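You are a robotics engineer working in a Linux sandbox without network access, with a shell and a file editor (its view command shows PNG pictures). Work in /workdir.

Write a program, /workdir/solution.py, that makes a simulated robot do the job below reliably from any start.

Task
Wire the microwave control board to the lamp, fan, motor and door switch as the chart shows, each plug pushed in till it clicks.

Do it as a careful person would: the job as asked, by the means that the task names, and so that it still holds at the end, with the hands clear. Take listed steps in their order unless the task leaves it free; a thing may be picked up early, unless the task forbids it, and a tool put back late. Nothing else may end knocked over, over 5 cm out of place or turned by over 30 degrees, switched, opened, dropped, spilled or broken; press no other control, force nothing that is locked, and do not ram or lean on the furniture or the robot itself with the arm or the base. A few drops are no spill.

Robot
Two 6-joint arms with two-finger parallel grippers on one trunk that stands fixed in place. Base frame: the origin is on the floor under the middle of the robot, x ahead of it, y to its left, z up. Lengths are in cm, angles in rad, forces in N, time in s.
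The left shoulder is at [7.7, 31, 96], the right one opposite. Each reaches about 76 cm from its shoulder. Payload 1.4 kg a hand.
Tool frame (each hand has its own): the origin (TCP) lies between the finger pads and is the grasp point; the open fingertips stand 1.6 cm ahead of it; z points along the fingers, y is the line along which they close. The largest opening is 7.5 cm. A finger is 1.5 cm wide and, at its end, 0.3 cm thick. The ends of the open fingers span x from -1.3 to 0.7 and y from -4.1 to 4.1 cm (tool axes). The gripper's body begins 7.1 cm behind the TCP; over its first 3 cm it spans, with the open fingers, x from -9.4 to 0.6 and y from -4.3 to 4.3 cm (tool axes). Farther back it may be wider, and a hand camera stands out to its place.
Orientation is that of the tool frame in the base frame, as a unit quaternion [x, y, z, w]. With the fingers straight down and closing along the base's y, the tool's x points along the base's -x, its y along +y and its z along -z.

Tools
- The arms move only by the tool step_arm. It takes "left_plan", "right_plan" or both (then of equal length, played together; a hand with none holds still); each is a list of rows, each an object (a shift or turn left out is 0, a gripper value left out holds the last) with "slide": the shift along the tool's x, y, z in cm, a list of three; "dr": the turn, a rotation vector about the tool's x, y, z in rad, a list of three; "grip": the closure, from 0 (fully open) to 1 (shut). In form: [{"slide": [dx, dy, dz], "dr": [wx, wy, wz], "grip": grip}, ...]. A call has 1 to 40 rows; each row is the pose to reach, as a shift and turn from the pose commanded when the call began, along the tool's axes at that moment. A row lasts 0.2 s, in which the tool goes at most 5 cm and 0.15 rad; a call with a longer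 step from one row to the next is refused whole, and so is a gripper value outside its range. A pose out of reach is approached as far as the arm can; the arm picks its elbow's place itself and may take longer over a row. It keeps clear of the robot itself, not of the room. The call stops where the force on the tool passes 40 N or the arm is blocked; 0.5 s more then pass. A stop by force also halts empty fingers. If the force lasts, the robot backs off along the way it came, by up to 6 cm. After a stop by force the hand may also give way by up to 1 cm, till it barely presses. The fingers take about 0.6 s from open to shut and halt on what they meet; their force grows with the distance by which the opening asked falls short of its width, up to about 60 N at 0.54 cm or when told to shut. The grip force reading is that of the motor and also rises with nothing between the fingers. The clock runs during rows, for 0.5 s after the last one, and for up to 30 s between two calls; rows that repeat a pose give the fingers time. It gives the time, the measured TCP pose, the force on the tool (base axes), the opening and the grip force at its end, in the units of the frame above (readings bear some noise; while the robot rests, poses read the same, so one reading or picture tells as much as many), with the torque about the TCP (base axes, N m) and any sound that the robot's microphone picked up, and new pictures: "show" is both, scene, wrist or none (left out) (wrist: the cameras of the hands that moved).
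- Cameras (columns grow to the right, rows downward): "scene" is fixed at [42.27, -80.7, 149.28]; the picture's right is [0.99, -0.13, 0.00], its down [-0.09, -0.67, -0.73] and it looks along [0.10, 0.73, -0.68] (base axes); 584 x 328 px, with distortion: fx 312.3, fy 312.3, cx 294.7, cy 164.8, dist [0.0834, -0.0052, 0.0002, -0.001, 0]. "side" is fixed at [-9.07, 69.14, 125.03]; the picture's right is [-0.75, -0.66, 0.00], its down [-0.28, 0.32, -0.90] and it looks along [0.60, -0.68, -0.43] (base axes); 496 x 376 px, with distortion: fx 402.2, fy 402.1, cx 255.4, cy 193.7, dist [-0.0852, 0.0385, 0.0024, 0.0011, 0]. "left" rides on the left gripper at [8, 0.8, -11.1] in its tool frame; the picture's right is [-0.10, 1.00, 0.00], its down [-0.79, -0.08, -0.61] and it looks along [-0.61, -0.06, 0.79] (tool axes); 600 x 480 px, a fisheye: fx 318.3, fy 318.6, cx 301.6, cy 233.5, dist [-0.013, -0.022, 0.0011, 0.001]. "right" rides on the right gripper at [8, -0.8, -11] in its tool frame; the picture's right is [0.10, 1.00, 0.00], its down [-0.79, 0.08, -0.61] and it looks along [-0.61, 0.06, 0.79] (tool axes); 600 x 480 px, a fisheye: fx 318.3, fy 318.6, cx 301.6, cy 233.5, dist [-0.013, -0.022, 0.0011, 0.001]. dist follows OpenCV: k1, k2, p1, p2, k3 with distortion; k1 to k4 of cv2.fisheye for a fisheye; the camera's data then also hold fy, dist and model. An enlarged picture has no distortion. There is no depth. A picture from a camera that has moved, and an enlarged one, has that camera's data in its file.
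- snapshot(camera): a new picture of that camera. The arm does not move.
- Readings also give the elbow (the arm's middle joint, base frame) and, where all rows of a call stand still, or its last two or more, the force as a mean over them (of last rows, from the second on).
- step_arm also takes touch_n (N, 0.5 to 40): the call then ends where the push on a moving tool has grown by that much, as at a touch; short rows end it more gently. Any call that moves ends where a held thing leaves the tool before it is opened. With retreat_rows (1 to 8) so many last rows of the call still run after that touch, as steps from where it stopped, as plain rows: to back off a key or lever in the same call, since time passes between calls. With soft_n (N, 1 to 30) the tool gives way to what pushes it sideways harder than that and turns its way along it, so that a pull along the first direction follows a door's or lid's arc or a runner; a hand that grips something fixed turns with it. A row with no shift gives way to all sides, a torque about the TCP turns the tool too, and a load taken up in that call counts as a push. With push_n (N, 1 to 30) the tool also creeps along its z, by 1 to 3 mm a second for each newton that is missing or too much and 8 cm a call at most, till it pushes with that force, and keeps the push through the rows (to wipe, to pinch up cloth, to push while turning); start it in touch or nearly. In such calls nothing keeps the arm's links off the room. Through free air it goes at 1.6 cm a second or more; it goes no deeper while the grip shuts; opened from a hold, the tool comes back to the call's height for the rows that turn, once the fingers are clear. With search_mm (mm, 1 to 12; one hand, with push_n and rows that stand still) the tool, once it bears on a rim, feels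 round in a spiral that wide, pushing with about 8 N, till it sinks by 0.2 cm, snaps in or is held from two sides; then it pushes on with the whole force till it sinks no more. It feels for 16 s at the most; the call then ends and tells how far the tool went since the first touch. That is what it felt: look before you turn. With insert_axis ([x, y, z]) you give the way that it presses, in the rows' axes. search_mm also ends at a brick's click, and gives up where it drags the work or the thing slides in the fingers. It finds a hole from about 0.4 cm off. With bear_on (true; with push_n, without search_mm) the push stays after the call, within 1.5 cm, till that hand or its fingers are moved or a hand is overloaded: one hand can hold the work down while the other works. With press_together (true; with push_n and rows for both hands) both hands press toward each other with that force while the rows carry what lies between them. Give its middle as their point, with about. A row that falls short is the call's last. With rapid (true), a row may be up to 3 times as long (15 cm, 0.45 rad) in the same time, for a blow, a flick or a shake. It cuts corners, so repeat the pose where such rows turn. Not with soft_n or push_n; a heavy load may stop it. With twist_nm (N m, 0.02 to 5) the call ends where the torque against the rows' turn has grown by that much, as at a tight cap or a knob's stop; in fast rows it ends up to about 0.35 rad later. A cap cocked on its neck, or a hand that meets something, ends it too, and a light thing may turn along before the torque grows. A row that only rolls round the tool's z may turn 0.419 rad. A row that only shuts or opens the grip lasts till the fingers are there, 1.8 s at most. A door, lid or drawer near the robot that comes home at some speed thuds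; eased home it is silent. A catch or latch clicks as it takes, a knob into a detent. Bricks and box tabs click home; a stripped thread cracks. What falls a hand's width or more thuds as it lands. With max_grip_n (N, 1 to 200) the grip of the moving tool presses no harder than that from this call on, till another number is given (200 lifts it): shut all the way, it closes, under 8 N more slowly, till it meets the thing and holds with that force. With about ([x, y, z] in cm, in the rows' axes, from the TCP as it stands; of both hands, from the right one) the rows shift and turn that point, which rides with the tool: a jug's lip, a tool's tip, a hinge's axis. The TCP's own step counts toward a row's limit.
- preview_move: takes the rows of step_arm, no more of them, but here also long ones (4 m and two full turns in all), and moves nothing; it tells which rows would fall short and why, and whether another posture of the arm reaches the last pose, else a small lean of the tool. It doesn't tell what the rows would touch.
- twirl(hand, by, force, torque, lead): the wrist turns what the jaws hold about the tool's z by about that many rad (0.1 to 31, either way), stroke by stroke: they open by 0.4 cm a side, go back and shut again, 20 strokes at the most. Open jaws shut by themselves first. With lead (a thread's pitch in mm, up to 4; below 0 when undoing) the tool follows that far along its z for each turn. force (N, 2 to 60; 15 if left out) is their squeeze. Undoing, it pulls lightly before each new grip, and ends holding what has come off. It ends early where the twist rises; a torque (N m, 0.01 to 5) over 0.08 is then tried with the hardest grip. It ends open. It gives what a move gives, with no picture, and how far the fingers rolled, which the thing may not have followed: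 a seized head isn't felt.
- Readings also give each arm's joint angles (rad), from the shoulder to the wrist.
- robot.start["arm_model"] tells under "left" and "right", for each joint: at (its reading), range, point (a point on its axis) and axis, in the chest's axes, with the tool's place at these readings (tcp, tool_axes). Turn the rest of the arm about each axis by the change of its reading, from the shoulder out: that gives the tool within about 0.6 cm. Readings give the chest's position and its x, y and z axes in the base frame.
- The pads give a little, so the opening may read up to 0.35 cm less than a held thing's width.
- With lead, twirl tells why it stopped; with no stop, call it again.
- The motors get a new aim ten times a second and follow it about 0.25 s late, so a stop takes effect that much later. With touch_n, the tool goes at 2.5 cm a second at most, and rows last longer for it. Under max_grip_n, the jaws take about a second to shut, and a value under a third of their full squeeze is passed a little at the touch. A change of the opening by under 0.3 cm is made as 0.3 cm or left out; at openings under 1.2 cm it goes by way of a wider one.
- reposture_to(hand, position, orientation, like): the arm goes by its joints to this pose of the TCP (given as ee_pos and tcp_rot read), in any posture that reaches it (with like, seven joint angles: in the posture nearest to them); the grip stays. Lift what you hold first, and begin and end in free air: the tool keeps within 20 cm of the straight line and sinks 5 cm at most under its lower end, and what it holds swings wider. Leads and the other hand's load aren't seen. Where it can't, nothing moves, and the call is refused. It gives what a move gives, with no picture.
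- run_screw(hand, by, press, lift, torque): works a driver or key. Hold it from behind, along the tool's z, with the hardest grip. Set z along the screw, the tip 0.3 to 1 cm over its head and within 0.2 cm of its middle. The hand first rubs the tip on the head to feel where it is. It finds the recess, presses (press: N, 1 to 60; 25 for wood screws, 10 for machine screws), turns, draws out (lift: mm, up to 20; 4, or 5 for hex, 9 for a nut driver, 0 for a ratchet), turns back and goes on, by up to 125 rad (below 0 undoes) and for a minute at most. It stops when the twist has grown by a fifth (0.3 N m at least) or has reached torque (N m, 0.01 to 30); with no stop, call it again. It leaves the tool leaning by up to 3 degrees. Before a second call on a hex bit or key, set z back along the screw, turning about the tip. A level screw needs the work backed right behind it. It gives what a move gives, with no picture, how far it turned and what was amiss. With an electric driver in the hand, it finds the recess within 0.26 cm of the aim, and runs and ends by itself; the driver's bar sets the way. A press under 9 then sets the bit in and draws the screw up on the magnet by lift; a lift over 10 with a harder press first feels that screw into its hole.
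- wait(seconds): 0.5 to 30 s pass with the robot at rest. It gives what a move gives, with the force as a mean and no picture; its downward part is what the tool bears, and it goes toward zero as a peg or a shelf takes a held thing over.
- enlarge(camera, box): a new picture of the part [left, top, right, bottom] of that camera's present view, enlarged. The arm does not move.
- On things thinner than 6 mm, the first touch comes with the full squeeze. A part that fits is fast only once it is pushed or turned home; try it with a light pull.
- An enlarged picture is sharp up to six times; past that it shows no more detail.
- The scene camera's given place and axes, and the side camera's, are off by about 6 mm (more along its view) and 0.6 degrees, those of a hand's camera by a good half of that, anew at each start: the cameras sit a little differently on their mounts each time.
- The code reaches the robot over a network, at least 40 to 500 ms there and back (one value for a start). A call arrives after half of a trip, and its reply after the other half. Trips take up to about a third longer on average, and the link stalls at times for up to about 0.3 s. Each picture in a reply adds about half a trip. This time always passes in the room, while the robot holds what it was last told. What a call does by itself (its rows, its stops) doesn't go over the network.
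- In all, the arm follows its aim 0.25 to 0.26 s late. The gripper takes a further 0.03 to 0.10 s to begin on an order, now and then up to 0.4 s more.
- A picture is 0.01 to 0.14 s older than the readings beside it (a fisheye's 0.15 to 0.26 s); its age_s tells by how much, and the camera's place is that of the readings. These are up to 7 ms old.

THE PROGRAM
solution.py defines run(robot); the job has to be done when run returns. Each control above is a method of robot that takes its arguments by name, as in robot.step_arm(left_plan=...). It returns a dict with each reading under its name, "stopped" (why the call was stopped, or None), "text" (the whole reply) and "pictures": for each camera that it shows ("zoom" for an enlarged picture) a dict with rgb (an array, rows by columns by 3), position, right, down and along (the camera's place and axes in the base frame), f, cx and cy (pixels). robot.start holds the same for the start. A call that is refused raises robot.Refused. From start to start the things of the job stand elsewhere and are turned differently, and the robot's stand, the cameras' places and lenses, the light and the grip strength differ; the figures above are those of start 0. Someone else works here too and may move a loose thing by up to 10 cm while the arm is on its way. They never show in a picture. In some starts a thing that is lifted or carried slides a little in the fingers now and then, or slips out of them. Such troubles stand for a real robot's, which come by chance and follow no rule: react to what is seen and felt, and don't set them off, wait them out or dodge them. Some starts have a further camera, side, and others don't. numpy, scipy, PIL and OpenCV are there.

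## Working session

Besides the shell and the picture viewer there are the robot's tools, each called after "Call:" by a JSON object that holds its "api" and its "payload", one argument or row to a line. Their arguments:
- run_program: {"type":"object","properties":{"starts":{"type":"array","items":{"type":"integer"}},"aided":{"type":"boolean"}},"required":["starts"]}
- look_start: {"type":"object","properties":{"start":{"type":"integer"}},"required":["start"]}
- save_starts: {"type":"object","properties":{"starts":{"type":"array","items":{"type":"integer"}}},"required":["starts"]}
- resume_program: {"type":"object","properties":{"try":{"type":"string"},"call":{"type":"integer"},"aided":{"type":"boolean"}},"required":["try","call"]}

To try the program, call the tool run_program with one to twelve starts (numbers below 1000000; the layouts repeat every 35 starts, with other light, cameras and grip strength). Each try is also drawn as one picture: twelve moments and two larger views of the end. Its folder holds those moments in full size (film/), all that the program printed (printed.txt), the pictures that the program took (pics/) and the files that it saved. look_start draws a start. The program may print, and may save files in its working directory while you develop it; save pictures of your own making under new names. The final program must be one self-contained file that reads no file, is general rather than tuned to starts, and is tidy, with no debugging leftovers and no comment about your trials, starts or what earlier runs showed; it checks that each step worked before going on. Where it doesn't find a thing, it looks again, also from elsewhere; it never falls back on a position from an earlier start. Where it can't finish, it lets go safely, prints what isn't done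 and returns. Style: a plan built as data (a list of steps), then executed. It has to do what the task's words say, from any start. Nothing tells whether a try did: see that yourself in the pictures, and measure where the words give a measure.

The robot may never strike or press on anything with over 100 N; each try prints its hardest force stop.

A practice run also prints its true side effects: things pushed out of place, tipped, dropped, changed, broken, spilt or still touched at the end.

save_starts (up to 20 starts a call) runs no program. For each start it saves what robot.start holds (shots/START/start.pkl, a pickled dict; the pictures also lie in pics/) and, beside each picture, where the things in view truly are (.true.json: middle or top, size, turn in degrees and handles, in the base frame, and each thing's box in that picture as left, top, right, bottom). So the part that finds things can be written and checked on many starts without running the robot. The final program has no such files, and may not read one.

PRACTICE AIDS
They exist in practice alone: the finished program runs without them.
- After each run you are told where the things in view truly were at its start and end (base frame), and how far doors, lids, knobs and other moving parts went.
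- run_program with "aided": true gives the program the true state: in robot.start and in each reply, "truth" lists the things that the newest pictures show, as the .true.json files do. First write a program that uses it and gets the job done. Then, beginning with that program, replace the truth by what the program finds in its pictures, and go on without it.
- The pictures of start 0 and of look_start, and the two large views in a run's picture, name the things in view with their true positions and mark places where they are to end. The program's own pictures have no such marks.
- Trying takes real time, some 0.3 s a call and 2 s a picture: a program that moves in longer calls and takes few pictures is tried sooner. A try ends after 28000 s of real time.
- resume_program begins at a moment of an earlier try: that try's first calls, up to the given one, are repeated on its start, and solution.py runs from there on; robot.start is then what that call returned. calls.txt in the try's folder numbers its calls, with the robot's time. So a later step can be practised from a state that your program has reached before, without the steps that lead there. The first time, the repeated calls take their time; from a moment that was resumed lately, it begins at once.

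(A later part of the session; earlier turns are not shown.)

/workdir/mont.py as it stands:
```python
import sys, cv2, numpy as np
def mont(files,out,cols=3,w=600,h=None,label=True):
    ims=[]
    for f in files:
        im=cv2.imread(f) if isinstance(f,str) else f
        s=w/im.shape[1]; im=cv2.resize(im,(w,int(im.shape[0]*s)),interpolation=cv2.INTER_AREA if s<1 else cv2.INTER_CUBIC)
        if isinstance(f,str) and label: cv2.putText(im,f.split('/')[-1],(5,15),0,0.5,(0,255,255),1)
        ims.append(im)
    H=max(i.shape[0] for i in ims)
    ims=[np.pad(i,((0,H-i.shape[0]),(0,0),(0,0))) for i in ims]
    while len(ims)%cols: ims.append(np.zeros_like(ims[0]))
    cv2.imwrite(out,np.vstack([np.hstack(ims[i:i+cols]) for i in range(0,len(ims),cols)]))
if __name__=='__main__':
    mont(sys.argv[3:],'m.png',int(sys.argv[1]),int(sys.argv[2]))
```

```bash
cd /workdir; cat src/a_vision.py
```

```text
"""Wire the microwave control board: plug four two-ended harnesses into the test rig as the chart shows.

Lengths are in cm and angles in rad. A pose is a 4 x 4 matrix. The frames of the rig and of a plug have
x along the way a plug goes in, y to the left and z up.
"""
import re
from itertools import combinations, product

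import cv2
import numpy as np
from numpy.linalg import inv, norm
from scipy.sparse.csgraph import dijkstra, minimum_spanning_tree
from scipy.spatial import ConvexHull
from scipy.spatial.distance import cdist
from scipy.spatial.transform import Rotation

# ---------------------------------------------------------------- geometry


def rot(vector):
    return Rotation.from_rotvec(vector).as_matrix()


def rotvec(R):
    return Rotation.from_matrix(R).as_rotvec()


def pose(R=np.eye(3), p=(0, 0, 0)):
    T = np.eye(4)
    T[:3, :3], T[:3, 3] = R, p
    return T


def shift(x=0.0, y=0.0, z=0.0):
    return pose(p=(x, y, z))


def turn(x=0.0, y=0.0, z=0.0):
    return pose(rot([x, y, z]))


def twist(v):
    return pose(rot(v[3:]), v[:3])


def untwist(T):
    return np.r_[T[:3, 3], rotvec(T[:3, :3])]


def apply(T, points):
    return np.asarray(points) @ T[:3, :3].T + T[:3, 3]


def unit(v):
    return v / np.maximum(norm(v, axis=-1, keepdims=True), 1e-12)


def heading(T):
    return np.arctan2(T[1, 0], T[0, 0])


def level(x, y, z, yaw=0.0):
    return pose(rot([0, 0, yaw]), (x, y, z))


def upright(T):
    return level(*T[:3, 3], heading(T))


def apart(A, B):
    return norm(A[:3, 3] - B[:3, 3])


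def gap(points, others):
    """The least distance between two sets of points."""
    return cdist(np.reshape(points, (-1, 3)), np.reshape(others, (-1, 3))).min(initial=99)


def blend(A, B, t):
    """The pose at the share t of the straight way from A to B."""
    return pose(rot(rotvec(B[:3, :3] @ A[:3, :3].T) * t) @ A[:3, :3], A[:3, 3] + (B[:3, 3] - A[:3, 3]) * t)


# ---------------------------------------------------------------- pictures

# Paints as (lightness, hue in degrees, chroma) against the grey table, in log-opponent colour.
PAINTS = dict(table=(0, 0, 0), white=(0.25, 0, 0), label=(0.08, 0, 0), black=(-0.65, 0, 0), wood=(0, 68, 0.42),
              pcb=(-0.2, 172, 0.5), relay=(-0.1, -118, 0.5), yellow=(0, 84, 1.0), blue=(-0.18, -118, 0.64),
              red=(-0.3, 34, 0.88), green=(-0.24, 153, 0.44))
OPPONENT = np.array([[0.2, 0.2, 0.2], [0.71, -0.71, 0], [0.41, 0.41, -0.82]], np.float32)


def paint_tone(name):
    light, hue, chroma = PAINTS[name]
    return np.array([light, chroma * np.cos(np.radians(hue)), chroma * np.sin(np.radians(hue))])


class View:
    """A picture with its lens. Its tone is given against the grey of the table."""

    def __init__(self, picture, grey=None):
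        self.rgb = picture["rgb"]
        axes = np.array([picture["right"], picture["down"], picture["along"]]).T
        self.given = pose(Rotation.from_matrix(axes).as_matrix(), picture["position"])
        self.f = np.array([picture["f"], picture.get("fy", picture["f"])])
        self.c = np.array([picture["cx"], picture["cy"]])
        self.lens = [*picture["dist"][::-1], 1] if picture.get("model") == "fisheye" else None
        self.scale = max(1.0, self.f[0] / 640)
        tone = np.log(cv2.GaussianBlur(self.rgb.astype(np.float32), (0, 0), 0.7) + 12) @ OPPONENT.T
        if grey is None:
            grey = np.median(tone[(tone[..., 0] > 2.5) & (norm(tone[..., 1:], axis=2) < 0.25)], axis=0)
        self.grey, self.tone = grey, tone - grey
        self.size = np.array(tone.shape[1::-1])

    def project(self, X):
        if self.lens is None:
            return X[..., :2] / np.maximum(X[..., 2:], 1e-3) * self.f + self.c
        r = np.maximum(np.hypot(X[..., 0], X[..., 1]), 1e-9)
        a = np.minimum(np.arctan2(r, X[..., 2]), 1.4)
        return X[..., :2] * (a * np.polyval(self.lens, a * a) / r)[..., None] * self.f + self.c

    def ray(self, uv):
        m = (np.asarray(uv, float) - self.c) / self.f
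        if self.lens is not None:
            r = a = np.maximum(norm(m, axis=-1, keepdims=True), 1e-9)
            for _ in range(5):
                a = np.minimum(r / np.polyval(self.lens, a * a), 1.4)
            m = m * np.tan(a) / r
        return unit(np.concatenate([m, np.ones_like(m[..., :1])], axis=-1))

    def shows(self, uv, margin=3):
        inside = ((uv > margin) & (uv < self.size - 1 - margin)).all(axis=-1)
        return inside if self.lens is None else inside & (norm(uv - self.c, axis=-1) < 0.99 * self.f[0] - margin)

    def mask(self, paint, share=0.5):
        """The pixels that have a paint's hue and that share of its chroma."""
        _, hue, chroma = PAINTS[paint]
        a, b = self.tone[..., 1], self.tone[..., 2]
        off = (np.degrees(np.arctan2(b, a)) - hue + 180) % 360 - 180
        return ((np.abs(off) < (10 if paint == "yellow" else 16)) & (np.hypot(a, b) > share * chroma)).astype(np.uint8)


def sample(image, uv):
    uv = uv.astype(np.float32)
    return cv2.remap(image, uv[..., 0], uv[..., 1], cv2.INTER_LINEAR, borderMode=cv2.BORDER_REPLICATE)


def block(xs, ys, zs, radius=0.0):
    """The corners of a box, with its edges rounded by the radius."""
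    arc = np.radians([0, 30, 60, 90]) if radius else [0.0]
    ball = radius * np.array([(np.cos(a) * np.cos(b), np.sin(a) * np.cos(b), np.sin(b)) for a in arc for b in arc])
    middle, half = np.mean([xs, ys, zs], axis=1), np.ptp([xs, ys, zs], axis=1) / 2 - radius
    return np.concatenate([middle + (half + ball) * (x, y, z) for x in (-1, 1) for y in (-1, 1) for z in (-1, 1)])


def rod(*rings):
    """The corners of a twelve-sided rod along x, from rings (x, radius)."""
    return np.array([(x, r * np.cos(a), r * np.sin(a)) for x, r in rings for a in np.arange(12) * np.pi / 6])


def both(half):
    return -half, half


class Model:
    """A thing made of convex parts (paint, corners). A part with no paint only hides."""

    def __init__(self, parts, spacing):
        self.tones = np.array([paint_tone(p) if p else [np.nan] * 3 for p, _ in parts] + [paint_tone("table")])
        planes, edges = [], []
        for paint, corners in parts:
            hull = ConvexHull(corners)
            planes.append(np.unique(hull.equations.round(6), axis=0))
            for i, neighbours in enumerate(hull.neighbors if paint else ()):
                for j in neighbours[neighbours > i]:
                    a, b = corners[np.intersect1d(hull.simplices[i], hull.simplices[j])]
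                    if norm(a - b) > 0.14 and norm(hull.equations[i] - hull.equations[j]) > 1e-3:
                        count = int(np.clip(norm(a - b) / spacing, 2 + (norm(a - b) > 0.5), 17 / spacing))
                        for t in (np.arange(count) + 0.8) / (count + 0.6):
                            edges.append([*(a + t * (b - a)), *unit(b - a), *hull.equations[i], *hull.equations[j]])
        self.planes, self.first = np.concatenate(planes), np.cumsum([0] + [len(p) for p in planes[:-1]])
        self.points, self.along, self.face_a, self.face_b = np.split(np.array(edges), [3, 6, 10], axis=1)

    def cast(self, eye, rays):
        """The part that each ray meets first (-1 for none), and how far off."""
        rate = rays @ self.planes[:, :3].T + 1e-12
        t = -(self.planes @ [*eye, 1]) / rate
        near = np.maximum.reduceat(np.where(rate < 0, t, -1e6), self.first, axis=1)
        far = np.minimum.reduceat(np.where(rate > 0, t, 1e6), self.first, axis=1)
        t = np.where((near <= far) & (near > 0), near, 1e6)
        return np.where(t.min(axis=1) < 1e6, t.argmin(axis=1), -1), t.min(axis=1)

    def distance(self, points):
        """How far points lie outside the thing, at least."""
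        return np.maximum.reduceat(points @ self.planes[:, :3].T + self.planes[:, 3], self.first, axis=1).min(axis=1)

    def covers(self, T, X):
        """Which points in the camera's frame lie behind the thing, with the thing at T."""
        back = inv(T)
        return self.cast(back[:3, 3], unit(X @ back[:3, :3].T))[1] < norm(X, axis=1)

    def outline(self, T, hidden=None, view=None):
        """The edge points seen with the model at T in the camera: places, directions across, steps in tone."""
        eye = inv(T)[:, 3]
        rim = (self.face_a @ eye > 0) != (self.face_b @ eye > 0)
        if view is not None:
            rim &= view.shows(view.project(apply(T, self.points)))
        points, rays = self.points[rim], self.points[rim] - eye[:3]
        across = unit(np.cross(self.along[rim], rays))
        (a, ta), (b, tb) = (self.cast(eye[:3], unit(rays + s * across)) for s in (0.001, -0.001))
        step = np.nan_to_num(self.tones[a] - self.tones[b])
        seen = (np.minimum(ta, tb) > norm(rays, axis=1) - 0.03) & (norm(step, axis=1) > 0.12)
        if hidden is not None:
            seen &= ~hidden(apply(T, points))
        return points[seen], across[seen], step[seen]


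def find_edges(view, T, points, across, step, reach):
    """Look across each outline point for its step in tone. Gives the pixels, the normals and which were found."""
    uv = view.project(apply(T, points))
    t = unit(view.project(apply(T, points + 0.01 * np.cross(across, unit(points - inv(T)[:3, 3])))) - uv)
    n = np.c_[-t[:, 1], t[:, 0]]
    n *= np.sign(((view.project(apply(T, points + 0.01 * across)) - uv) * n).sum(axis=1))[:, None]
    gap = int(round(6 * np.sqrt(view.scale)))
    way = np.arange(-int(2 * reach) - gap, int(2 * reach) + gap + 1) / 2
    line = uv[:, None] + n[:, None] * way[:, None]
    profile = sum(sample(view.tone, line + (k * view.scale * t)[:, None]) for k in (-1, 0, 1)) / 3
    profile = (profile * (step / (step ** 2).sum(axis=1)[:, None])[:, None]).sum(axis=2)
    rise, way = profile[:, gap:] - profile[:, :-gap], (way[gap:] + way[:-gap]) / 2
    mid = rise[:, 1:-1]
    merit = np.minimum(mid, 0.6) * (1 - 0.5 * (way[1:-1] / (reach + gap / 4)) ** 2)
    merit = np.where((mid >= rise[:, 2:]) & (mid > rise[:, :-2]), merit, 0)
    j, rows = merit.argmax(axis=1) + 1, np.arange(len(uv))
    a, b, c = rise[rows, j - 1], rise[rows, j], rise[rows, j + 1]
    offset = way[j] + np.clip(0.25 * (a - c) / np.minimum(a - 2 * b + c, -1e-6), -0.5, 0.5)
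    return uv + n * offset[:, None], n, merit.max(axis=1) > 0.15


def fit(pairs, T, spread, hidden=None, prior=None, reaches=(7, 4, 3, 2)):
    """Refine a thing's pose T in the camera by its edges, from pairs of model and view. It is held near the prior
    by the spread of each of its six freedoms. Gives the pose and the share of the outline that is borne out."""
    prior, stiffness = T if prior is None else prior, 1 / np.square(spread)
    for reach in reaches:
        matches, total = [], 0
        for model, view in pairs:
            points, across, step = model.outline(T, hidden, view)
            if len(points):
                uv, n, found = find_edges(view, T, points, across, step, reach * view.scale)
                matches.append((view, points[found], uv[found], n[found]))
                total += len(points)
        if total < 20:
            return T, 0.0

        def misses(T):
            return np.concatenate([((v.project(apply(T, P)) - uv) * n).sum(axis=1) / v.scale for v, P, uv, n in matches])

        for width in (0.5, 0.5, 0.3, 0.3):
            r = misses(T)
            J = np.array([misses(T @ twist(d)) - r for d in np.eye(6) * 1e-4]).T / 1e-4
            w = 4 / (1 + (r / (width * reach)) ** 2) ** 2
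            T = T @ twist(-np.linalg.solve(J.T @ (J * w[:, None]) + np.diag(stiffness),
                                           J.T @ (w * r) + stiffness * untwist(inv(prior) @ T)))
    return T, (np.abs(misses(T)) < 1).sum() / total


def best_pose(model, view, poses, sway, hidden=None, blur=2.5):
    """Of the poses, each with the camera swayed by up to that angle, the one whose outline lies best on edges."""
    image = cv2.GaussianBlur(view.tone, (0, 0), blur)
    slopes = [cv2.Sobel(image, cv2.CV_32F, dx, 1 - dx, scale=blur / 3.2) for dx in (1, 0)]
    count = int(sway * view.f[0] / (1.3 * blur))
    angles = np.arange(-count, count + 1) * 1.3 * blur / view.f[0]
    sways = Rotation.from_rotvec([(x, y, 0) for x in angles for y in angles]).as_matrix()
    ranked = []
    for T in poses:
        outline = model.outline(T, hidden)
        keep = np.flatnonzero(view.shows(view.project(apply(T, outline[0])), -10))
        if len(keep) < 20:
            ranked.append((0.0, T))
            continue
        points, across, step = (a[keep[::1 + len(keep) // 300]] for a in outline)
        X = apply(T, points)
        n = unit(view.project(apply(T, points + 0.01 * across)) - view.project(X))
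        uv = view.project(np.einsum("kij,nj->kni", sways, X))
        step = step / (step ** 2).sum(axis=1)[:, None]
        rise = sum((sample(slopes[k], uv) * step).sum(axis=2) * n[:, k] for k in (0, 1))
        merit = (np.clip(rise, -0.3, 0.6) * view.shows(uv)).mean(axis=1)
        ranked.append((merit.max(), pose(sways[merit.argmax()]) @ T))
    return [T for _, T in sorted(ranked, key=lambda item: -item[0])]


# ---------------------------------------------------------------- the things

TABLE = 74.0                                       # height of the bench
FACE, HOLE = -5.72, 3.56                           # the sockets' fronts and the height of their holes, in the rig
END = 23.5                                         # half the rig's length
SOCKETS = (20.5, 13.0, 5.7, 1.9, -1.9, -5.7, -13.0, -20.5)   # from left to right, as on the chart
SHOULDER, TIP = 0.8, 1.6                           # where a plug's body and its nose end, from its middle
LEAD = 37.0                                        # length of a harness between the middles of its plugs
COLOURS = ("yellow", "blue", "green", "red")


def rig_model(spacing):
    boxes = [("wood", both(5.74), both(END), (0.2, 2.0)), ("pcb", (-5.6, 4.0), both(8.47), (2.46, 2.62)),
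             ("relay", (0.75, 3.47), (3.48, 6.78), (2.62, 5.0)),
             (None, (-1.5, 5.7), (9.5, 16.5), (2, 7.2)), (None, (0, 4), (18.8, 22.4), (2, 7.2)),
             (None, (-0.5, 5), (-15.6, -10.4), (2, 4)), (None, (0, 4), (-22, -19), (2, 3.6)),
             (None, (0.5, 4.2), (-6.8, 2.5), (2.6, 4.3))]
    for y in SOCKETS:
        boxes += [("white", (FACE, FACE + 1.7), (y - 1.19, y + 1.19), (2.62 if abs(y) < 8 else 2.0, 4.58)),
                  ("black", (FACE - 0.001, FACE), (y - 0.565, y + 0.565), (HOLE - 0.36, HOLE + 0.36)),
                  ("label", (-5.741, -5.74), (y - 1.695, y + 1.695), (0.53, 1.7))]
    return Model([(paint, block(*ranges)) for paint, *ranges in boxes], spacing)


def plug_model(colour):
    return Model([(colour, block((-1.6, SHOULDER), both(0.745), both(0.655), 0.11)),
                  ("white", block((SHOULDER - 0.01, TIP - 0.03), both(0.505), both(0.302))),
                  ("black", rod((-1.59, 0.339), (-2.3, 0.339), (-2.35, 0.29))),
                  (None, rod((-2.34, 0.23), (-3.8, 0.3))),
                  *((colour, block((x - 0.046, x + 0.046), both(0.78), both(0.66))) for x in (-1.25, -0.95, -0.65))], 0.07)


RIG, RIG_CLOSE = rig_model(0.35), rig_model(0.1)
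PLUGS = {colour: plug_model(colour) for colour in COLOURS}
PLUG_HULL = Model([("black", block((-1.7, SHOULDER + 0.05), both(0.83), both(0.72))),
                   ("black", block((-4, TIP), both(0.55), both(0.35)))], 1.0)


def on_plane(camera, rays, z):
    """Where rays of a camera meet the level plane at height z."""
    d = rays @ camera[:3, :3].T
    return camera[:3, 3] + d * ((z - camera[2, 3]) / np.minimum(d[..., 2:], -1e-3))


def thick_spots(view, camera, colour, z):
    """The places at height z where a patch of that colour is as thick as a plug, the thickest first."""
    mask = cv2.morphologyEx(view.mask(colour), cv2.MORPH_CLOSE, np.ones((3, 3), np.uint8))
    depth = cv2.GaussianBlur(cv2.distanceTransform(np.pad(mask, 1), cv2.DIST_L2, 5)[1:-1, 1:-1], (0, 0), view.scale)
    v, u = np.nonzero((depth >= cv2.dilate(depth, np.ones((5, 5), np.uint8))) & (depth > 1.5))
    rays = view.ray(np.c_[u, v])
    places = on_plane(camera, rays, z)
    radii = depth[v, u] * norm(places - camera[:3, 3], axis=1) / view.f[0]
    if view.lens is None:
        radii *= rays[:, 2] ** 1.5
    spots = []
    for i in np.argsort(-radii):
        if 0.42 < radii[i] < 1.35 and all(norm(places[i] - p) > 1.5 for p in spots):
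            spots.append(places[i])
    return spots


def thinned(points, cell):
    """The mean of the points in each cell of a grid."""
    group = np.unique(np.round(points / cell), axis=0, return_inverse=True)[1].ravel()
    return np.array([np.bincount(group, points[:, k]) for k in range(3)]).T / np.bincount(group)[:, None]


def trace(points, starts, bridge=2.5):
    """How far along a lead each of its points lies from the nearest start; inf where a gap wider than the bridge
    cuts it off from them."""
    if not len(points) or not len(starts):
        return np.full(len(points), np.inf)
    spans = cdist(points, points)
    linked = (spans < 1) | (minimum_spanning_tree(spans).toarray() > 0) & (spans < bridge)
    return dijkstra(spans * linked, directed=False, indices=cdist(starts, points).argmin(axis=1), min_only=True)


def passes_under(points, others):
    """How often a lead is cut off from view by another."""
    tree = minimum_spanning_tree(cdist(points, points)).tocoo()
    return sum(0.33 < length < 1.2 and gap((points[i] + points[j]) / 2, others) < 0.2
               for i, j, length in zip(tree.row, tree.col, tree.data))


def thin_stretches(places):
    """From the places of a lead's pixels, level poses along its straight stretches, about a centimetre apart."""
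    places, stretches = thinned(places, 0.08), []
    for seed in thinned(places, 1.0):
        near = places[norm(places - seed, axis=1) < 1.5]
        if len(near) > 12:
            sizes, axes = np.linalg.eigh(np.cov(near.T))
            if sizes[2] > 0.65 ** 2 and sizes[1] < 0.27 ** 2:
                stretches.append(level(*near.mean(axis=0), np.arctan2(axes[1, 2], axes[0, 2])))
    return stretches


def plug_marks(view, T, colour):
    """How well a plug at T in the camera has its colour on the body, a pale nose and a dark boot (0 to 1)."""
    model, eye = PLUGS[colour], inv(T)[:3, 3]
    grid = np.stack(np.meshgrid(np.arange(-2.15, 1.6, 0.1), (-0.2, 0, 0.2), (-0.15, 0.15)), axis=-1).reshape(-1, 3)
    box, _ = model.cast(eye, unit(grid - eye))
    uv = view.project(apply(T, grid))[None]
    tone, painted = sample(view.tone, uv)[0], sample(view.mask(colour), uv)[0] > 0
    body = (box == 0) | (box > 3)
    light = np.median(tone[body, 0]) - PAINTS[colour][0]
    pale = (norm(tone[:, 1:], axis=1) < 0.6 * PAINTS[colour][2]) & (tone[:, 0] > light - 0.1)
    parts = [painted[body], pale[box == 1], (tone[:, 0] < light - 0.3)[box == 2]]
    return np.mean([part.mean() for part in parts if len(part) > 3])


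def find_plug(view, camera, colour, spot, hidden=None, yaws=np.arange(0, 6.28, 0.2618)):
    """Fit a plug that lies near a spot: flat, on its side or tilted by its lead. Gives its pose in the camera and
    the fit's merit."""
    model, best = PLUGS[colour], (None, 0.0)
    blur = 0.09 * view.f[0] / norm(spot - camera[:3, 3])
    for tilts in ([(0, 0), (90, 0)], [(45, 0), (-45, 0), (0, 28), (90, 28), (0, -24), (90, -24)]):
        for roll, slope in np.radians(tilts):
            poses = [inv(camera) @ level(*spot, yaw) @ turn(y=slope) @ shift(0.4) @ turn(x=roll) for yaw in yaws]
            for T in best_pose(model, view, poses, 0.6 / norm(spot - camera[:3, 3]), hidden, max(blur, 1.2))[:3]:
                T, merit = fit([(model, view)], T, (1, 1, 1, 0.07, 0.07, 0.2), hidden, reaches=(6, 4, 3, 2, 2))
                merit *= min(1.0, 0.15 + plug_marks(view, T, colour))
                if merit > best[1]:
                    best = (T, merit)
        if best[1] > 0.9:
            break
    return best


def find_rig(view, camera, hidden):
    """Search a wide picture for the rig by its green board. Gives its pose in the camera and the fit's merit."""
    mask = cv2.morphologyEx(view.mask("pcb"), cv2.MORPH_CLOSE, np.ones((5, 5), np.uint8))
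    count, labels, stats, _ = cv2.connectedComponentsWithStats(cv2.morphologyEx(mask, cv2.MORPH_OPEN, np.ones((5, 5), np.uint8)))
    best = (None, 0.0)
    for label in 1 + np.argsort(-stats[1:, cv2.CC_STAT_AREA])[:2]:
        v, u = np.nonzero(labels == label)
        x, y, _ = np.median(on_plane(camera, view.ray(np.c_[u, v]), TABLE + 2.6), axis=0)
        poses = [inv(camera) @ level(x, y, TABLE + dz, yaw) @ shift(1) for yaw in np.arange(-0.6, 0.61, 0.04) for dz in (-1, 1)]
        for T in best_pose(RIG, view, poses, 0.12, hidden, 3.0)[:3]:
            found = fit([(RIG, view)], T, (3, 3, 3, 0.2, 0.2, 0.2), hidden, reaches=(9, 7, 5, 4, 3, 2))
            best = max(best, found, key=lambda item: item[1])
        if best[1] > 0.55:
            break
    return best


def behind_gripper(mount, width):
    """A test for the points in a hand camera's frame that its own gripper hides."""
    eye = mount[:3, 3]

    def hidden(X):
        d = apply(mount, X) - eye
        d = np.where(np.abs(d) < 1e-6, 1e-6, d)
        t = (0.65 - eye[0]) / d[:, 0]
        out, z = np.abs(eye[1] + t * d[:, 1]) - width / 2, eye[2] + t * d[:, 2]
        hit = (t > 0) & (t < 1.1) & ((z < -3.3) & (out < 3.6) | (z < 1.8) & (out > -0.1) & (out < 1.1 - 0.4 * z))
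        for side in (-1, 1):
            t = (side * (width / 2 - 0.1) - eye[1]) / d[:, 1]
            x, z = eye[0] + t * d[:, 0], eye[2] + t * d[:, 2]
            hit |= (t > 0) & (t < 1) & (z < 1.8) & (x < 0.8) & (x > z - 2.1)
        return hit

    return hidden
```

```bash
cd /workdir; cat dbg.py; cat x_common.py e35.py; cat pin.py; cat lg.sh; ls; ls runs 2>/dev/null | tail
```

```text
# ================= debug harness
import pickle, time, os, builtins, traceback
np.set_printoptions(suppress=True, precision=2, linewidth=200, legacy='1.25')
LOG = open('log.txt', 'w'); CALLS = [0]; ROBOT = [None]
def log(*a): LOG.write(f'{CALLS[0]:4d} ' + ' '.join(map(str, a)) + '\n'); LOG.flush()
TROUBLES = [0, 5]; MAXCALLS = [750]
class Abort(Exception): pass
def print(*a):
    log('!!', *a); TROUBLES[0] += 1
    if TROUBLES[0] > TROUBLES[1]: raise Abort
def show(T): return np.r_[T[:3, 3], np.degrees(rotvec(T[:3, :3])).round(1)]
def flat(T): return np.r_[T[:2, 3], np.degrees(heading(T)).round(1)]
def tilt(T): return np.degrees([(np.arctan2(T[2, 1], T[2, 2]) + np.pi / 2) % np.pi - np.pi / 2, -np.arcsin(T[2, 0])]).round()
def heard(r): return ' '.join(l for l in r['text'].splitlines() if l.startswith('heard'))
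def dbg(view, items, tag, hidden=None):
    im = view.rgb[:, :, ::-1].copy()
    for k, (model, T) in enumerate(items):
        for u in view.project(apply(T, model.outline(T, hidden if k == 0 else None, view)[0])):
            cv2.circle(im, tuple(np.round(u).astype(int)), 1, (255, 0, 255) if k == 0 else (255, 255, 0), -1)
    cv2.imwrite(f'd{CALLS[0]:03d}_{tag}.jpg', im)
def truth(job, socket):
    t = ROBOT[0].last.get('truth')
    if not t: return ''
    t = t['things'] if isinstance(t, dict) else t
    rig = [e for e in t if 'rig' in e['name']]
    if not rig: return ''
    R = level(*rig[0]['centre'][:2], 74, np.radians(rig[0]['yaw'] + 90))
    pl = [apply(inv(R), e['centre']) - [FACE - TIP, SOCKETS[socket], HOLE] for e in t if e['name'] == job.colour + ' harness plug']
    return f"TRUE {min(pl, key=norm) if pl else ''}"
class Spy:
    time = 0
    def __init__(s, robot): s.robot, s.start, s.Refused, s.last = robot, robot.start, robot.Refused, robot.start
    def __getattr__(s, name):
        def call(**kw):
            if CALLS[0] > MAXCALLS[0] or os.path.exists('/workdir/STOP'): raise Abort
            s.last = r = getattr(s.robot, name)(**kw); CALLS[0] += 1; s.time = r.get('time_s', s.time)
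            if r.get('stopped') or (heard(r) and 'snap' not in heard(r)): log('** ', name, r.get('stopped'), heard(r))
            if name in ('snapshot', 'enlarge') and JOB[0] is not None:
                j = JOB[0]; h = j.hand
                SHOTS[CALLS[0]] = dict(side=h.side, camera=h.camera, mount=h.mount.copy(), width=h.width, rig=j.rig, held=j.held, filled=dict(j.filled), colour=j.colour, grey=getattr(h, 'view', None) and h.view.grey)
            return r
        return call
JOB = [None]; SHOTS = {}
def save(job, tag):
    robot = job.hands['left'].robot
    state = {k: v for k, v in job.__dict__.items() if k not in ('hands', 'hand', 'robot', 'faults')}
    hands = {s: {k: v for k, v in h.__dict__.items() if k not in ('robot', 'reply', 'view')} for s, h in job.hands.items()}
    pickle.dump((state, hands, job.hand and job.hand.side), open(f'state_{CALLS[0]:03d}_{tag}.pkl', 'wb'))
def restore(robot, path):
    state, hands, side = pickle.load(open(path, 'rb'))
    job = Wiring.__new__(Wiring); job.__dict__.update(state); job.hands = {}
    for s, d in hands.items():
        h = job.hands[s] = Hand.__new__(Hand); h.__dict__.update(d); h.robot = robot
    job.hand = job.hands.get(side); job.robot = robot; job.faults = (Trouble, robot.Refused, ValueError, IndexError); JOB[0] = job
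    for h in job.hands.values(): h.look()
    return job
_connect, _init = Wiring.connect, Wiring.__init__
def connect(self, *a, **k):
    log('==== connect', a or k, round(ROBOT[0].time), 'cpu', round(time.process_time()), time.strftime('%H:%M:%S')); save(self, 'connect')
    try: return _connect(self, *a, **k)
    finally: pickle.dump(SHOTS, open('shots.pkl', 'wb'))
def init(self, robot): _init(self, robot); JOB[0] = self
Wiring.connect, Wiring.__init__ = connect, init
_run = run
def run(robot):
    ROBOT[0] = Spy(robot)
    try: (globals().get('experiment') or _run)(ROBOT[0])
    except Abort: builtins.print('aborted')
    except Exception: log(traceback.format_exc()); raise
    finally:
        pickle.dump(SHOTS, open('shots.pkl', 'wb'))
        log('END', JOB[0] and JOB[0].filled, round(ROBOT[0].time), 'cpu', round(time.process_time()), time.strftime('%H:%M:%S'))
        builtins.print('in', JOB[0] and len(JOB[0].filled), 'calls', CALLS[0], 'troubles', TROUBLES[0])
def scene(robot, p, tag, half=45):
    pic = SCENE[0]
    X = (np.array(p) - pic['position']) @ np.array([pic['right'], pic['down'], pic['along']]).T
    u = X[:2] / X[2] * pic['f'] + (pic['cx'], pic['cy'])
    H, W = pic['rgb'].shape[:2]
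    u = np.clip(u, half, (W - half, H - half))
    z = robot.robot.enlarge(camera='scene', box=[int(v) for v in (*(u - half), *(u + half))])['pictures']['zoom']
    SC[0] += 1; cv2.imwrite(f's{SC[0]:03d}_{tag}.jpg', z['rgb'][:, :, ::-1])
def wrist(hand, tag):
    SC[0] += 1; cv2.imwrite(f'w{SC[0]:03d}_{tag}.jpg', hand.look().rgb[:, :, ::-1])
SCENE = [None]; SC = [0]
def resume(robot, path):
    r = robot.wait(seconds=0.5)
    SCENE[0] = robot.robot.snapshot(camera='scene')['pictures']['scene']
    job = restore(robot, path)
    for h in job.hands.values(): h.read(r); h.anchor()
    return job
def scene(robot, p, tag, half=45):
    pic = SCENE[0]
    X = (np.array(p) - pic['position']) @ np.array([pic['right'], pic['down'], pic['along']]).T
    u = X[:2] / X[2] * pic['f'] + (pic['cx'], pic['cy'])
    H, W = pic['rgb'].shape[:2]
    u = np.clip(u, half, (W - half, H - half))
    z = robot.robot.enlarge(camera='scene', box=[int(v) for v in (*(u - half), *(u + half))])['pictures']['zoom']
    SC[0] += 1; cv2.imwrite(f's{SC[0]:03d}_{tag}.jpg', z['rgb'][:, :, ::-1])
def wrist(hand, tag):
    SC[0] += 1; cv2.imwrite(f'w{SC[0]:03d}_{tag}.jpg', hand.look().rgb[:, :, ::-1])
SCENE = [None]; SC = [0]
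def resume(robot, path):
    r = robot.wait(seconds=0.5)
    SCENE[0] = robot.robot.snapshot(camera='scene')['pictures']['scene']
    job = restore(robot, path)
    for h in job.hands.values(): h.read(r); h.anchor()
    return job
def experiment(robot):
    job = Wiring(robot); SCENE[0] = robot.start['pictures']['scene']
    execute(job, [(name, dict(side=side)) for side in ("right", "left") for name in ("prepare", "note")])
    move = Hand.move
    def spy(hand, *goals, **k):
        if len(goals) != 7: return move(hand, *goals, **k)
        move(hand, *goals[:4], **k); scene(robot, hand.pose[:3, 3] - (0, 0, 10), 'hang', 60); move(hand, *goals[4:], **k)
    Hand.move = spy
    def report(side):
        for job.colour in job.overlook(side): log('==', job.colour, [(flat(p), tilt(p)) for p in job.see_plugs()])
    for side in ('left', 'right'):
        if job.overlap[side]: job.free(side); report(side)
        for job.colour in job.overlook(side):
            if job.draped(job.colour): job.attempt(job.hoist, job.rig); report(side); break
        n = CALLS[0]; job.separate(side)
        if CALLS[0] > n + 10: report(side)
    job.park()
exec(open('off.py').read())
from mont import mont
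def layout(n):
    th={}
    for f in glob.glob(f'shots/{n}/pics/*.true.json'):
        for t in json.load(open(f))['things']: th[(t['name'],tuple(t['centre']))]=t
    th=list(th.values())
    r=([t for t in th if 'rig' in t['name']]+[dict(foot_top_z=None)])[0]
    rig=pickle.load(open('rigs.pkl','rb'))[n]
    hs={}
    for c in COLOURS:
        pl=np.array([t['centre'] for t in th if t['name']==c+' harness plug']); ld=[t for t in th if t['name']==c+' harness lead']
        if len(pl)<2 or not ld: continue
        m=pl.mean(0); d=unit((np.array(ld[0]['centre'])-m)*(1,1,0)); s=unit(pl[0]-pl[1])
        a=np.linspace(0,np.pi,9)
        U=np.r_[[pl[0]+d*t-s*0.6*t/15 for t in np.arange(0,15.5,.7)],[m+d*15.4+1.8*(s*np.cos(x)+d*np.sin(x)) for x in a],[pl[1]+d*t+s*0.6*t/15 for t in np.arange(15.4,-0.1,-.7)]]
        hs[c]=(pl,U)
    return rig,hs,r,th
def depth(rig,U):
    P=apply(inv(rig),U); return np.minimum(5.74-np.abs(P[:,0]),23.5-np.abs(P[:,1])).max()
if __name__=='__main__':
  ims=[]
  for n in range(35):
    rig,hs,r,th=layout(n)
    d={c:depth(rig,U) for c,(pl,U) in hs.items()}
    bad=[c for c in d if d[c]>-0.6]
    if not bad: continue
    for c in bad:
        U=hs[c][1]; sg=np.sign(apply(inv(rig),U)[:,1].mean())
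        def mv(sw,sl): return rig@shift(0,-22*sg-sl*sg)@turn(z=sg*sw/42.5)@shift(0,22*sg)
        res=[next((round(k,1) for k in np.arange(0,25,.5) if depth(mv(k*a,k*b),U)<-1),None) for a,b in ((1,0),(.7,.7),(0,1),(-.7,.7),(-1,0))]
        print(n,c,flat(rig),'top',r['foot_top_z'],'depth',round(d[c],1),'fwd,diag,slide,diagb,back',res)
    im=np.full((420,700,3),120,np.uint8)
    f=lambda P:np.round(np.c_[350-5*np.array(P)[:,1],550-5*np.array(P)[:,0]]).astype(np.int32)
    cv2.rectangle(im,(25,100),(675,395),(200,200,200),1)
    for c,(pl,U) in hs.items():
        col=dict(yellow=(0,220,255),blue=(255,80,0),green=(0,160,0),red=(0,0,220))[c]
        cv2.polylines(im,[f(U)],False,col,2)
        for p in f(pl): cv2.circle(im,tuple(p),5,col,-1)
    cv2.polylines(im,[f(apply(rig,[(x*5.74,y*23.5,0) for x,y in ((1,1),(1,-1),(-1,-1),(-1,1))]))],True,(255,255,255),2)
    cv2.putText(im,str(n),(30,130),0,1,(0,255,255),2); ims.append(im[90:])
  mont(ims,'m.png',3,600)
#!/bin/bash
# lg.sh RUN : short log (one line per connect with events)
for d in /workdir/runs/$1*; do echo "## $(basename $d): pecks $(grep -c ' peck' $d/log.txt) pulses $(grep -c ' pulse' $d/log.txt) snaps $(grep ' pulse.*snap' $d/log.txt | awk '{printf $3" "}')"
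grep '====\|!!\|\*\*\| take \| hoist \| drag \| tow \|END\|no rig\|Error\|  lay\|empty' $d/log.txt | sed -E "s/'colour': //;s/'socket': //;s/, 'side'.*//;s/connect \{//;s/ +/ /g;s/\[ /[/g;s/ \]/]/g;s/\. / /g;s/\.\]/]/g;s/'//g; s/(take [a-zN]+ [a-zA-Z]+) \[([-0-9]+)[.0-9]* ([-0-9]+)[.0-9]* ([-0-9]+)[.0-9]*\] \[([-0-9]+)[.0-9]* ([-0-9]+)[.0-9]*\]/\1(\2,\3,\4;\5,\6)/;s/take //;s/ plug:/:/;s/END.*\} /END /" | cut -c1-110 | awk '/====/{if(l!~/====[^|]*$/ && l!~/====[^|]*\| *[0-9]+ insert[^|]*$/)print l; l=$0; next}{l=l" |"$0}END{print l}' | sed 's/==== //'; done
armx.py
ba0.py
ba1.py
ba2.py
build.sh
cal1.py
cross.py
dbg.py
dev.py
dev2.py
e1.py
e2.py
e26.py
e3.py
e30.py
e31.py
e32.py
e33.py
e34.py
e35.py
e4.py
e5.py
e6.py
e7.py
e8.py
e9.py
ecommon.py
ed.py
edit1.py
edit2.py
edit3.py
edit4.py
edit5.py
exp.py
fits.pkl
ins.sh
kin.py
lay.py
lg.sh
m.png
m1.png
m2.png
maps.py
mont.py
names.py
off.py
offb.py
old
ov.py
pics
pin.py
pv.py
rch.py
reach.py
rigs.pkl
rigs.py
rigs2.py
runs
shots
solution.py
src
st1.py
start0
t1.py
t10.py
t2.py
t3.py
t4.py
t5.py
t6.py
t7.py
t8.py
t9.py
tip_006_start13_left.png
tip_006_start13_right.png
tip_006_start1_left.png
tip_006_start1_right.png
vis.py
x1.py
x2.py
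x_common.py
033_start33
033_start7
034_start13
034_start14
034_start16
034_start23
034_start24
034_start30
034_start32
034_start7
```

```bash
cd /workdir; python3 pin.py; cat off.py; cat ed.py; cat pv.py
```

```text
7 yellow [51.6  3.4  5. ] top [74.0, 81.4] depth 4.4 fwd,diag,slide,diagb,back [6.5, 8.0, 13.0, 17.0, None]
13 green [54.13  7.15 -6.7 ] top None depth -0.1 fwd,diag,slide,diagb,back [12.5, 1.5, 1.0, 2.0, 10.5]
14 yellow [54.8  2.1  7. ] top [74.0, 81.4] depth 5.3 fwd,diag,slide,diagb,back [7.0, 9.0, 9.5, 13.5, 24.5]
23 yellow [51.41 -1.25 -3.5 ] top None depth 5.7 fwd,diag,slide,diagb,back [13.0, 12.0, 8.5, 11.5, 19.5]
25 blue [53.7  3.   8. ] top [74.0, 81.4] depth 4.3 fwd,diag,slide,diagb,back [6.0, 7.5, 7.0, 10.0, 22.0]
30 green [ 49.57   0.09 -14.7 ] top None depth -0.2 fwd,diag,slide,diagb,back [9.0, 1.5, 1.0, 1.5, 17.0]
32 green [ 53.2  -7.6 -10. ] top [74.0, 81.3] depth 0.2 fwd,diag,slide,diagb,back [11.0, 2.0, 1.5, 2.0, 8.0]
33 red [54.   6.8 10. ] top [74.0, 81.4] depth 2.4 fwd,diag,slide,diagb,back [12.0, 5.0, 4.0, 5.0, 10.5]
34 yellow [53.4  2.9  8. ] top [74.0, 81.4] depth 2.9 fwd,diag,slide,diagb,back [5.0, 6.0, 4.5, 6.0, 24.5]
# offline helpers
import pickle, json, glob, re, sys, os
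src=''.join(open(f).read() for f in sorted(glob.glob('/workdir/src/[a-d]_*.py')))
exec('\n'.join(l for l in src.split('\n') if not l.endswith('#D')))
np.set_printoptions(suppress=True,precision=2,linewidth=200,legacy='1.25')
def show(T): return np.r_[T[:3,3],np.degrees(rotvec(T[:3,:3])).round(1)]
def flat(T): return np.r_[T[:2, 3], np.degrees(heading(T)).round(1)]
def rundir(r): return glob.glob(f'/workdir/runs/{r:03d}_*')[0] if isinstance(r,int) else r
def pic(r,n,grey=None):
    files=sorted([f for f in glob.glob(f'{rundir(r)}/pics/*.png') if not os.path.basename(f).startswith('000')],key=lambda f:int(os.path.basename(f).split('_')[0]))
    keys=sorted(shots(r)); hands=[f for f in files if '_scene' not in f and not ('_zoom' in f and json.load(open(f[:-4]+'.json'))['position'][2]>130)]
    f=hands[keys.index(n)+len(hands)-len(keys)]
    d=json.load(open(f[:-4]+'.json')); d['rgb']=cv2.imread(f)[:,:,::-1].copy()
    return View(d,grey)
import functools
@functools.cache
def shots(r): return pickle.load(open(rundir(r)+'/shots.pkl','rb'))
def bench(r,n,S=None):
    s=(S or shots(r))[n]; j=Wiring.__new__(Wiring); h=Hand.__new__(Hand)
    h.side=s['side']; h.sign=1 if s['side']=='left' else -1; h.mount=s['mount']; h.width=s['width']; h.tilt=np.zeros(3); h.rise=0.; h.points=np.array([[7.7,31*h.sign,96]]); h.reading=s['camera']@inv(s['mount'])
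    j.hand=h; j.rig=s['rig']; j.held=s['held']; j.filled=s.get('filled',s.get('seated')); j.colour=s['colour']
    v=pic(r,n); 
    if v.lens is None: v=pic(r,n,s['grey'])
    h.view=v
    return j,v
def draw(view,items,hidden=None):
    im=view.rgb[:,:,::-1].copy()
    for k,(model,T) in enumerate(items):
        for u in view.project(apply(T,model.outline(T,hidden if k==0 else None,view)[0])):
            cv2.circle(im,tuple(np.round(u).astype(int)),1,(255,0,255) if k==0 else (255,255,0),-1)
    return im
class Ed:
    def __init__(s,p): s.p=p; s.s=open(p).read()
    def rep(s,a,b):
        assert s.s.count(a)==1,(s.s.count(a),a)
        s.s=s.s.replace(a,b)
    def func(s,name,new,indent='    '):
        import re
        m=re.search(r'^'+indent+r'def '+name+r'\(.*?(?=^'+indent+r'(def |# ---|@)|^\S|\Z)',s.s,re.S|re.M)
        assert m,name
        tail=m.group(0)[len(m.group(0).rstrip('\n')):]
        s.s=s.s[:m.start()]+(new.strip('\n')+tail if new else '')+s.s[m.end():]
    def save(s): open(s.p,'w').write(s.s)
# pv.py RUNDIR COLS W call... : montage of the program's pictures nearest (at or before) these calls; fN = film frame N; dN = debug jpg
exec(open('off.py').read())
from mont import mont
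r='/workdir/runs/'+sys.argv[1]; keys=sorted(shots(r)); ims=[]
for a in sys.argv[4:]:
    if a[0]=='f': im=cv2.imread(sorted(glob.glob(r+'/film/*.png'))[int(a[1:])])
    elif a[0]=='d': im=cv2.imread(sorted(glob.glob(f'{r}/d{int(a[1:]):03d}_*.jpg'))[-1])
    else:
        a=max(k for k in keys if k<=int(a)); im=pic(r,a).rgb[:,:,::-1].copy()
    cv2.putText(im,str(a),(5,22),0,0.8,(0,255,255),2); ims.append(im)
mont(ims,'m.png',int(sys.argv[2]),int(sys.argv[3]))
```

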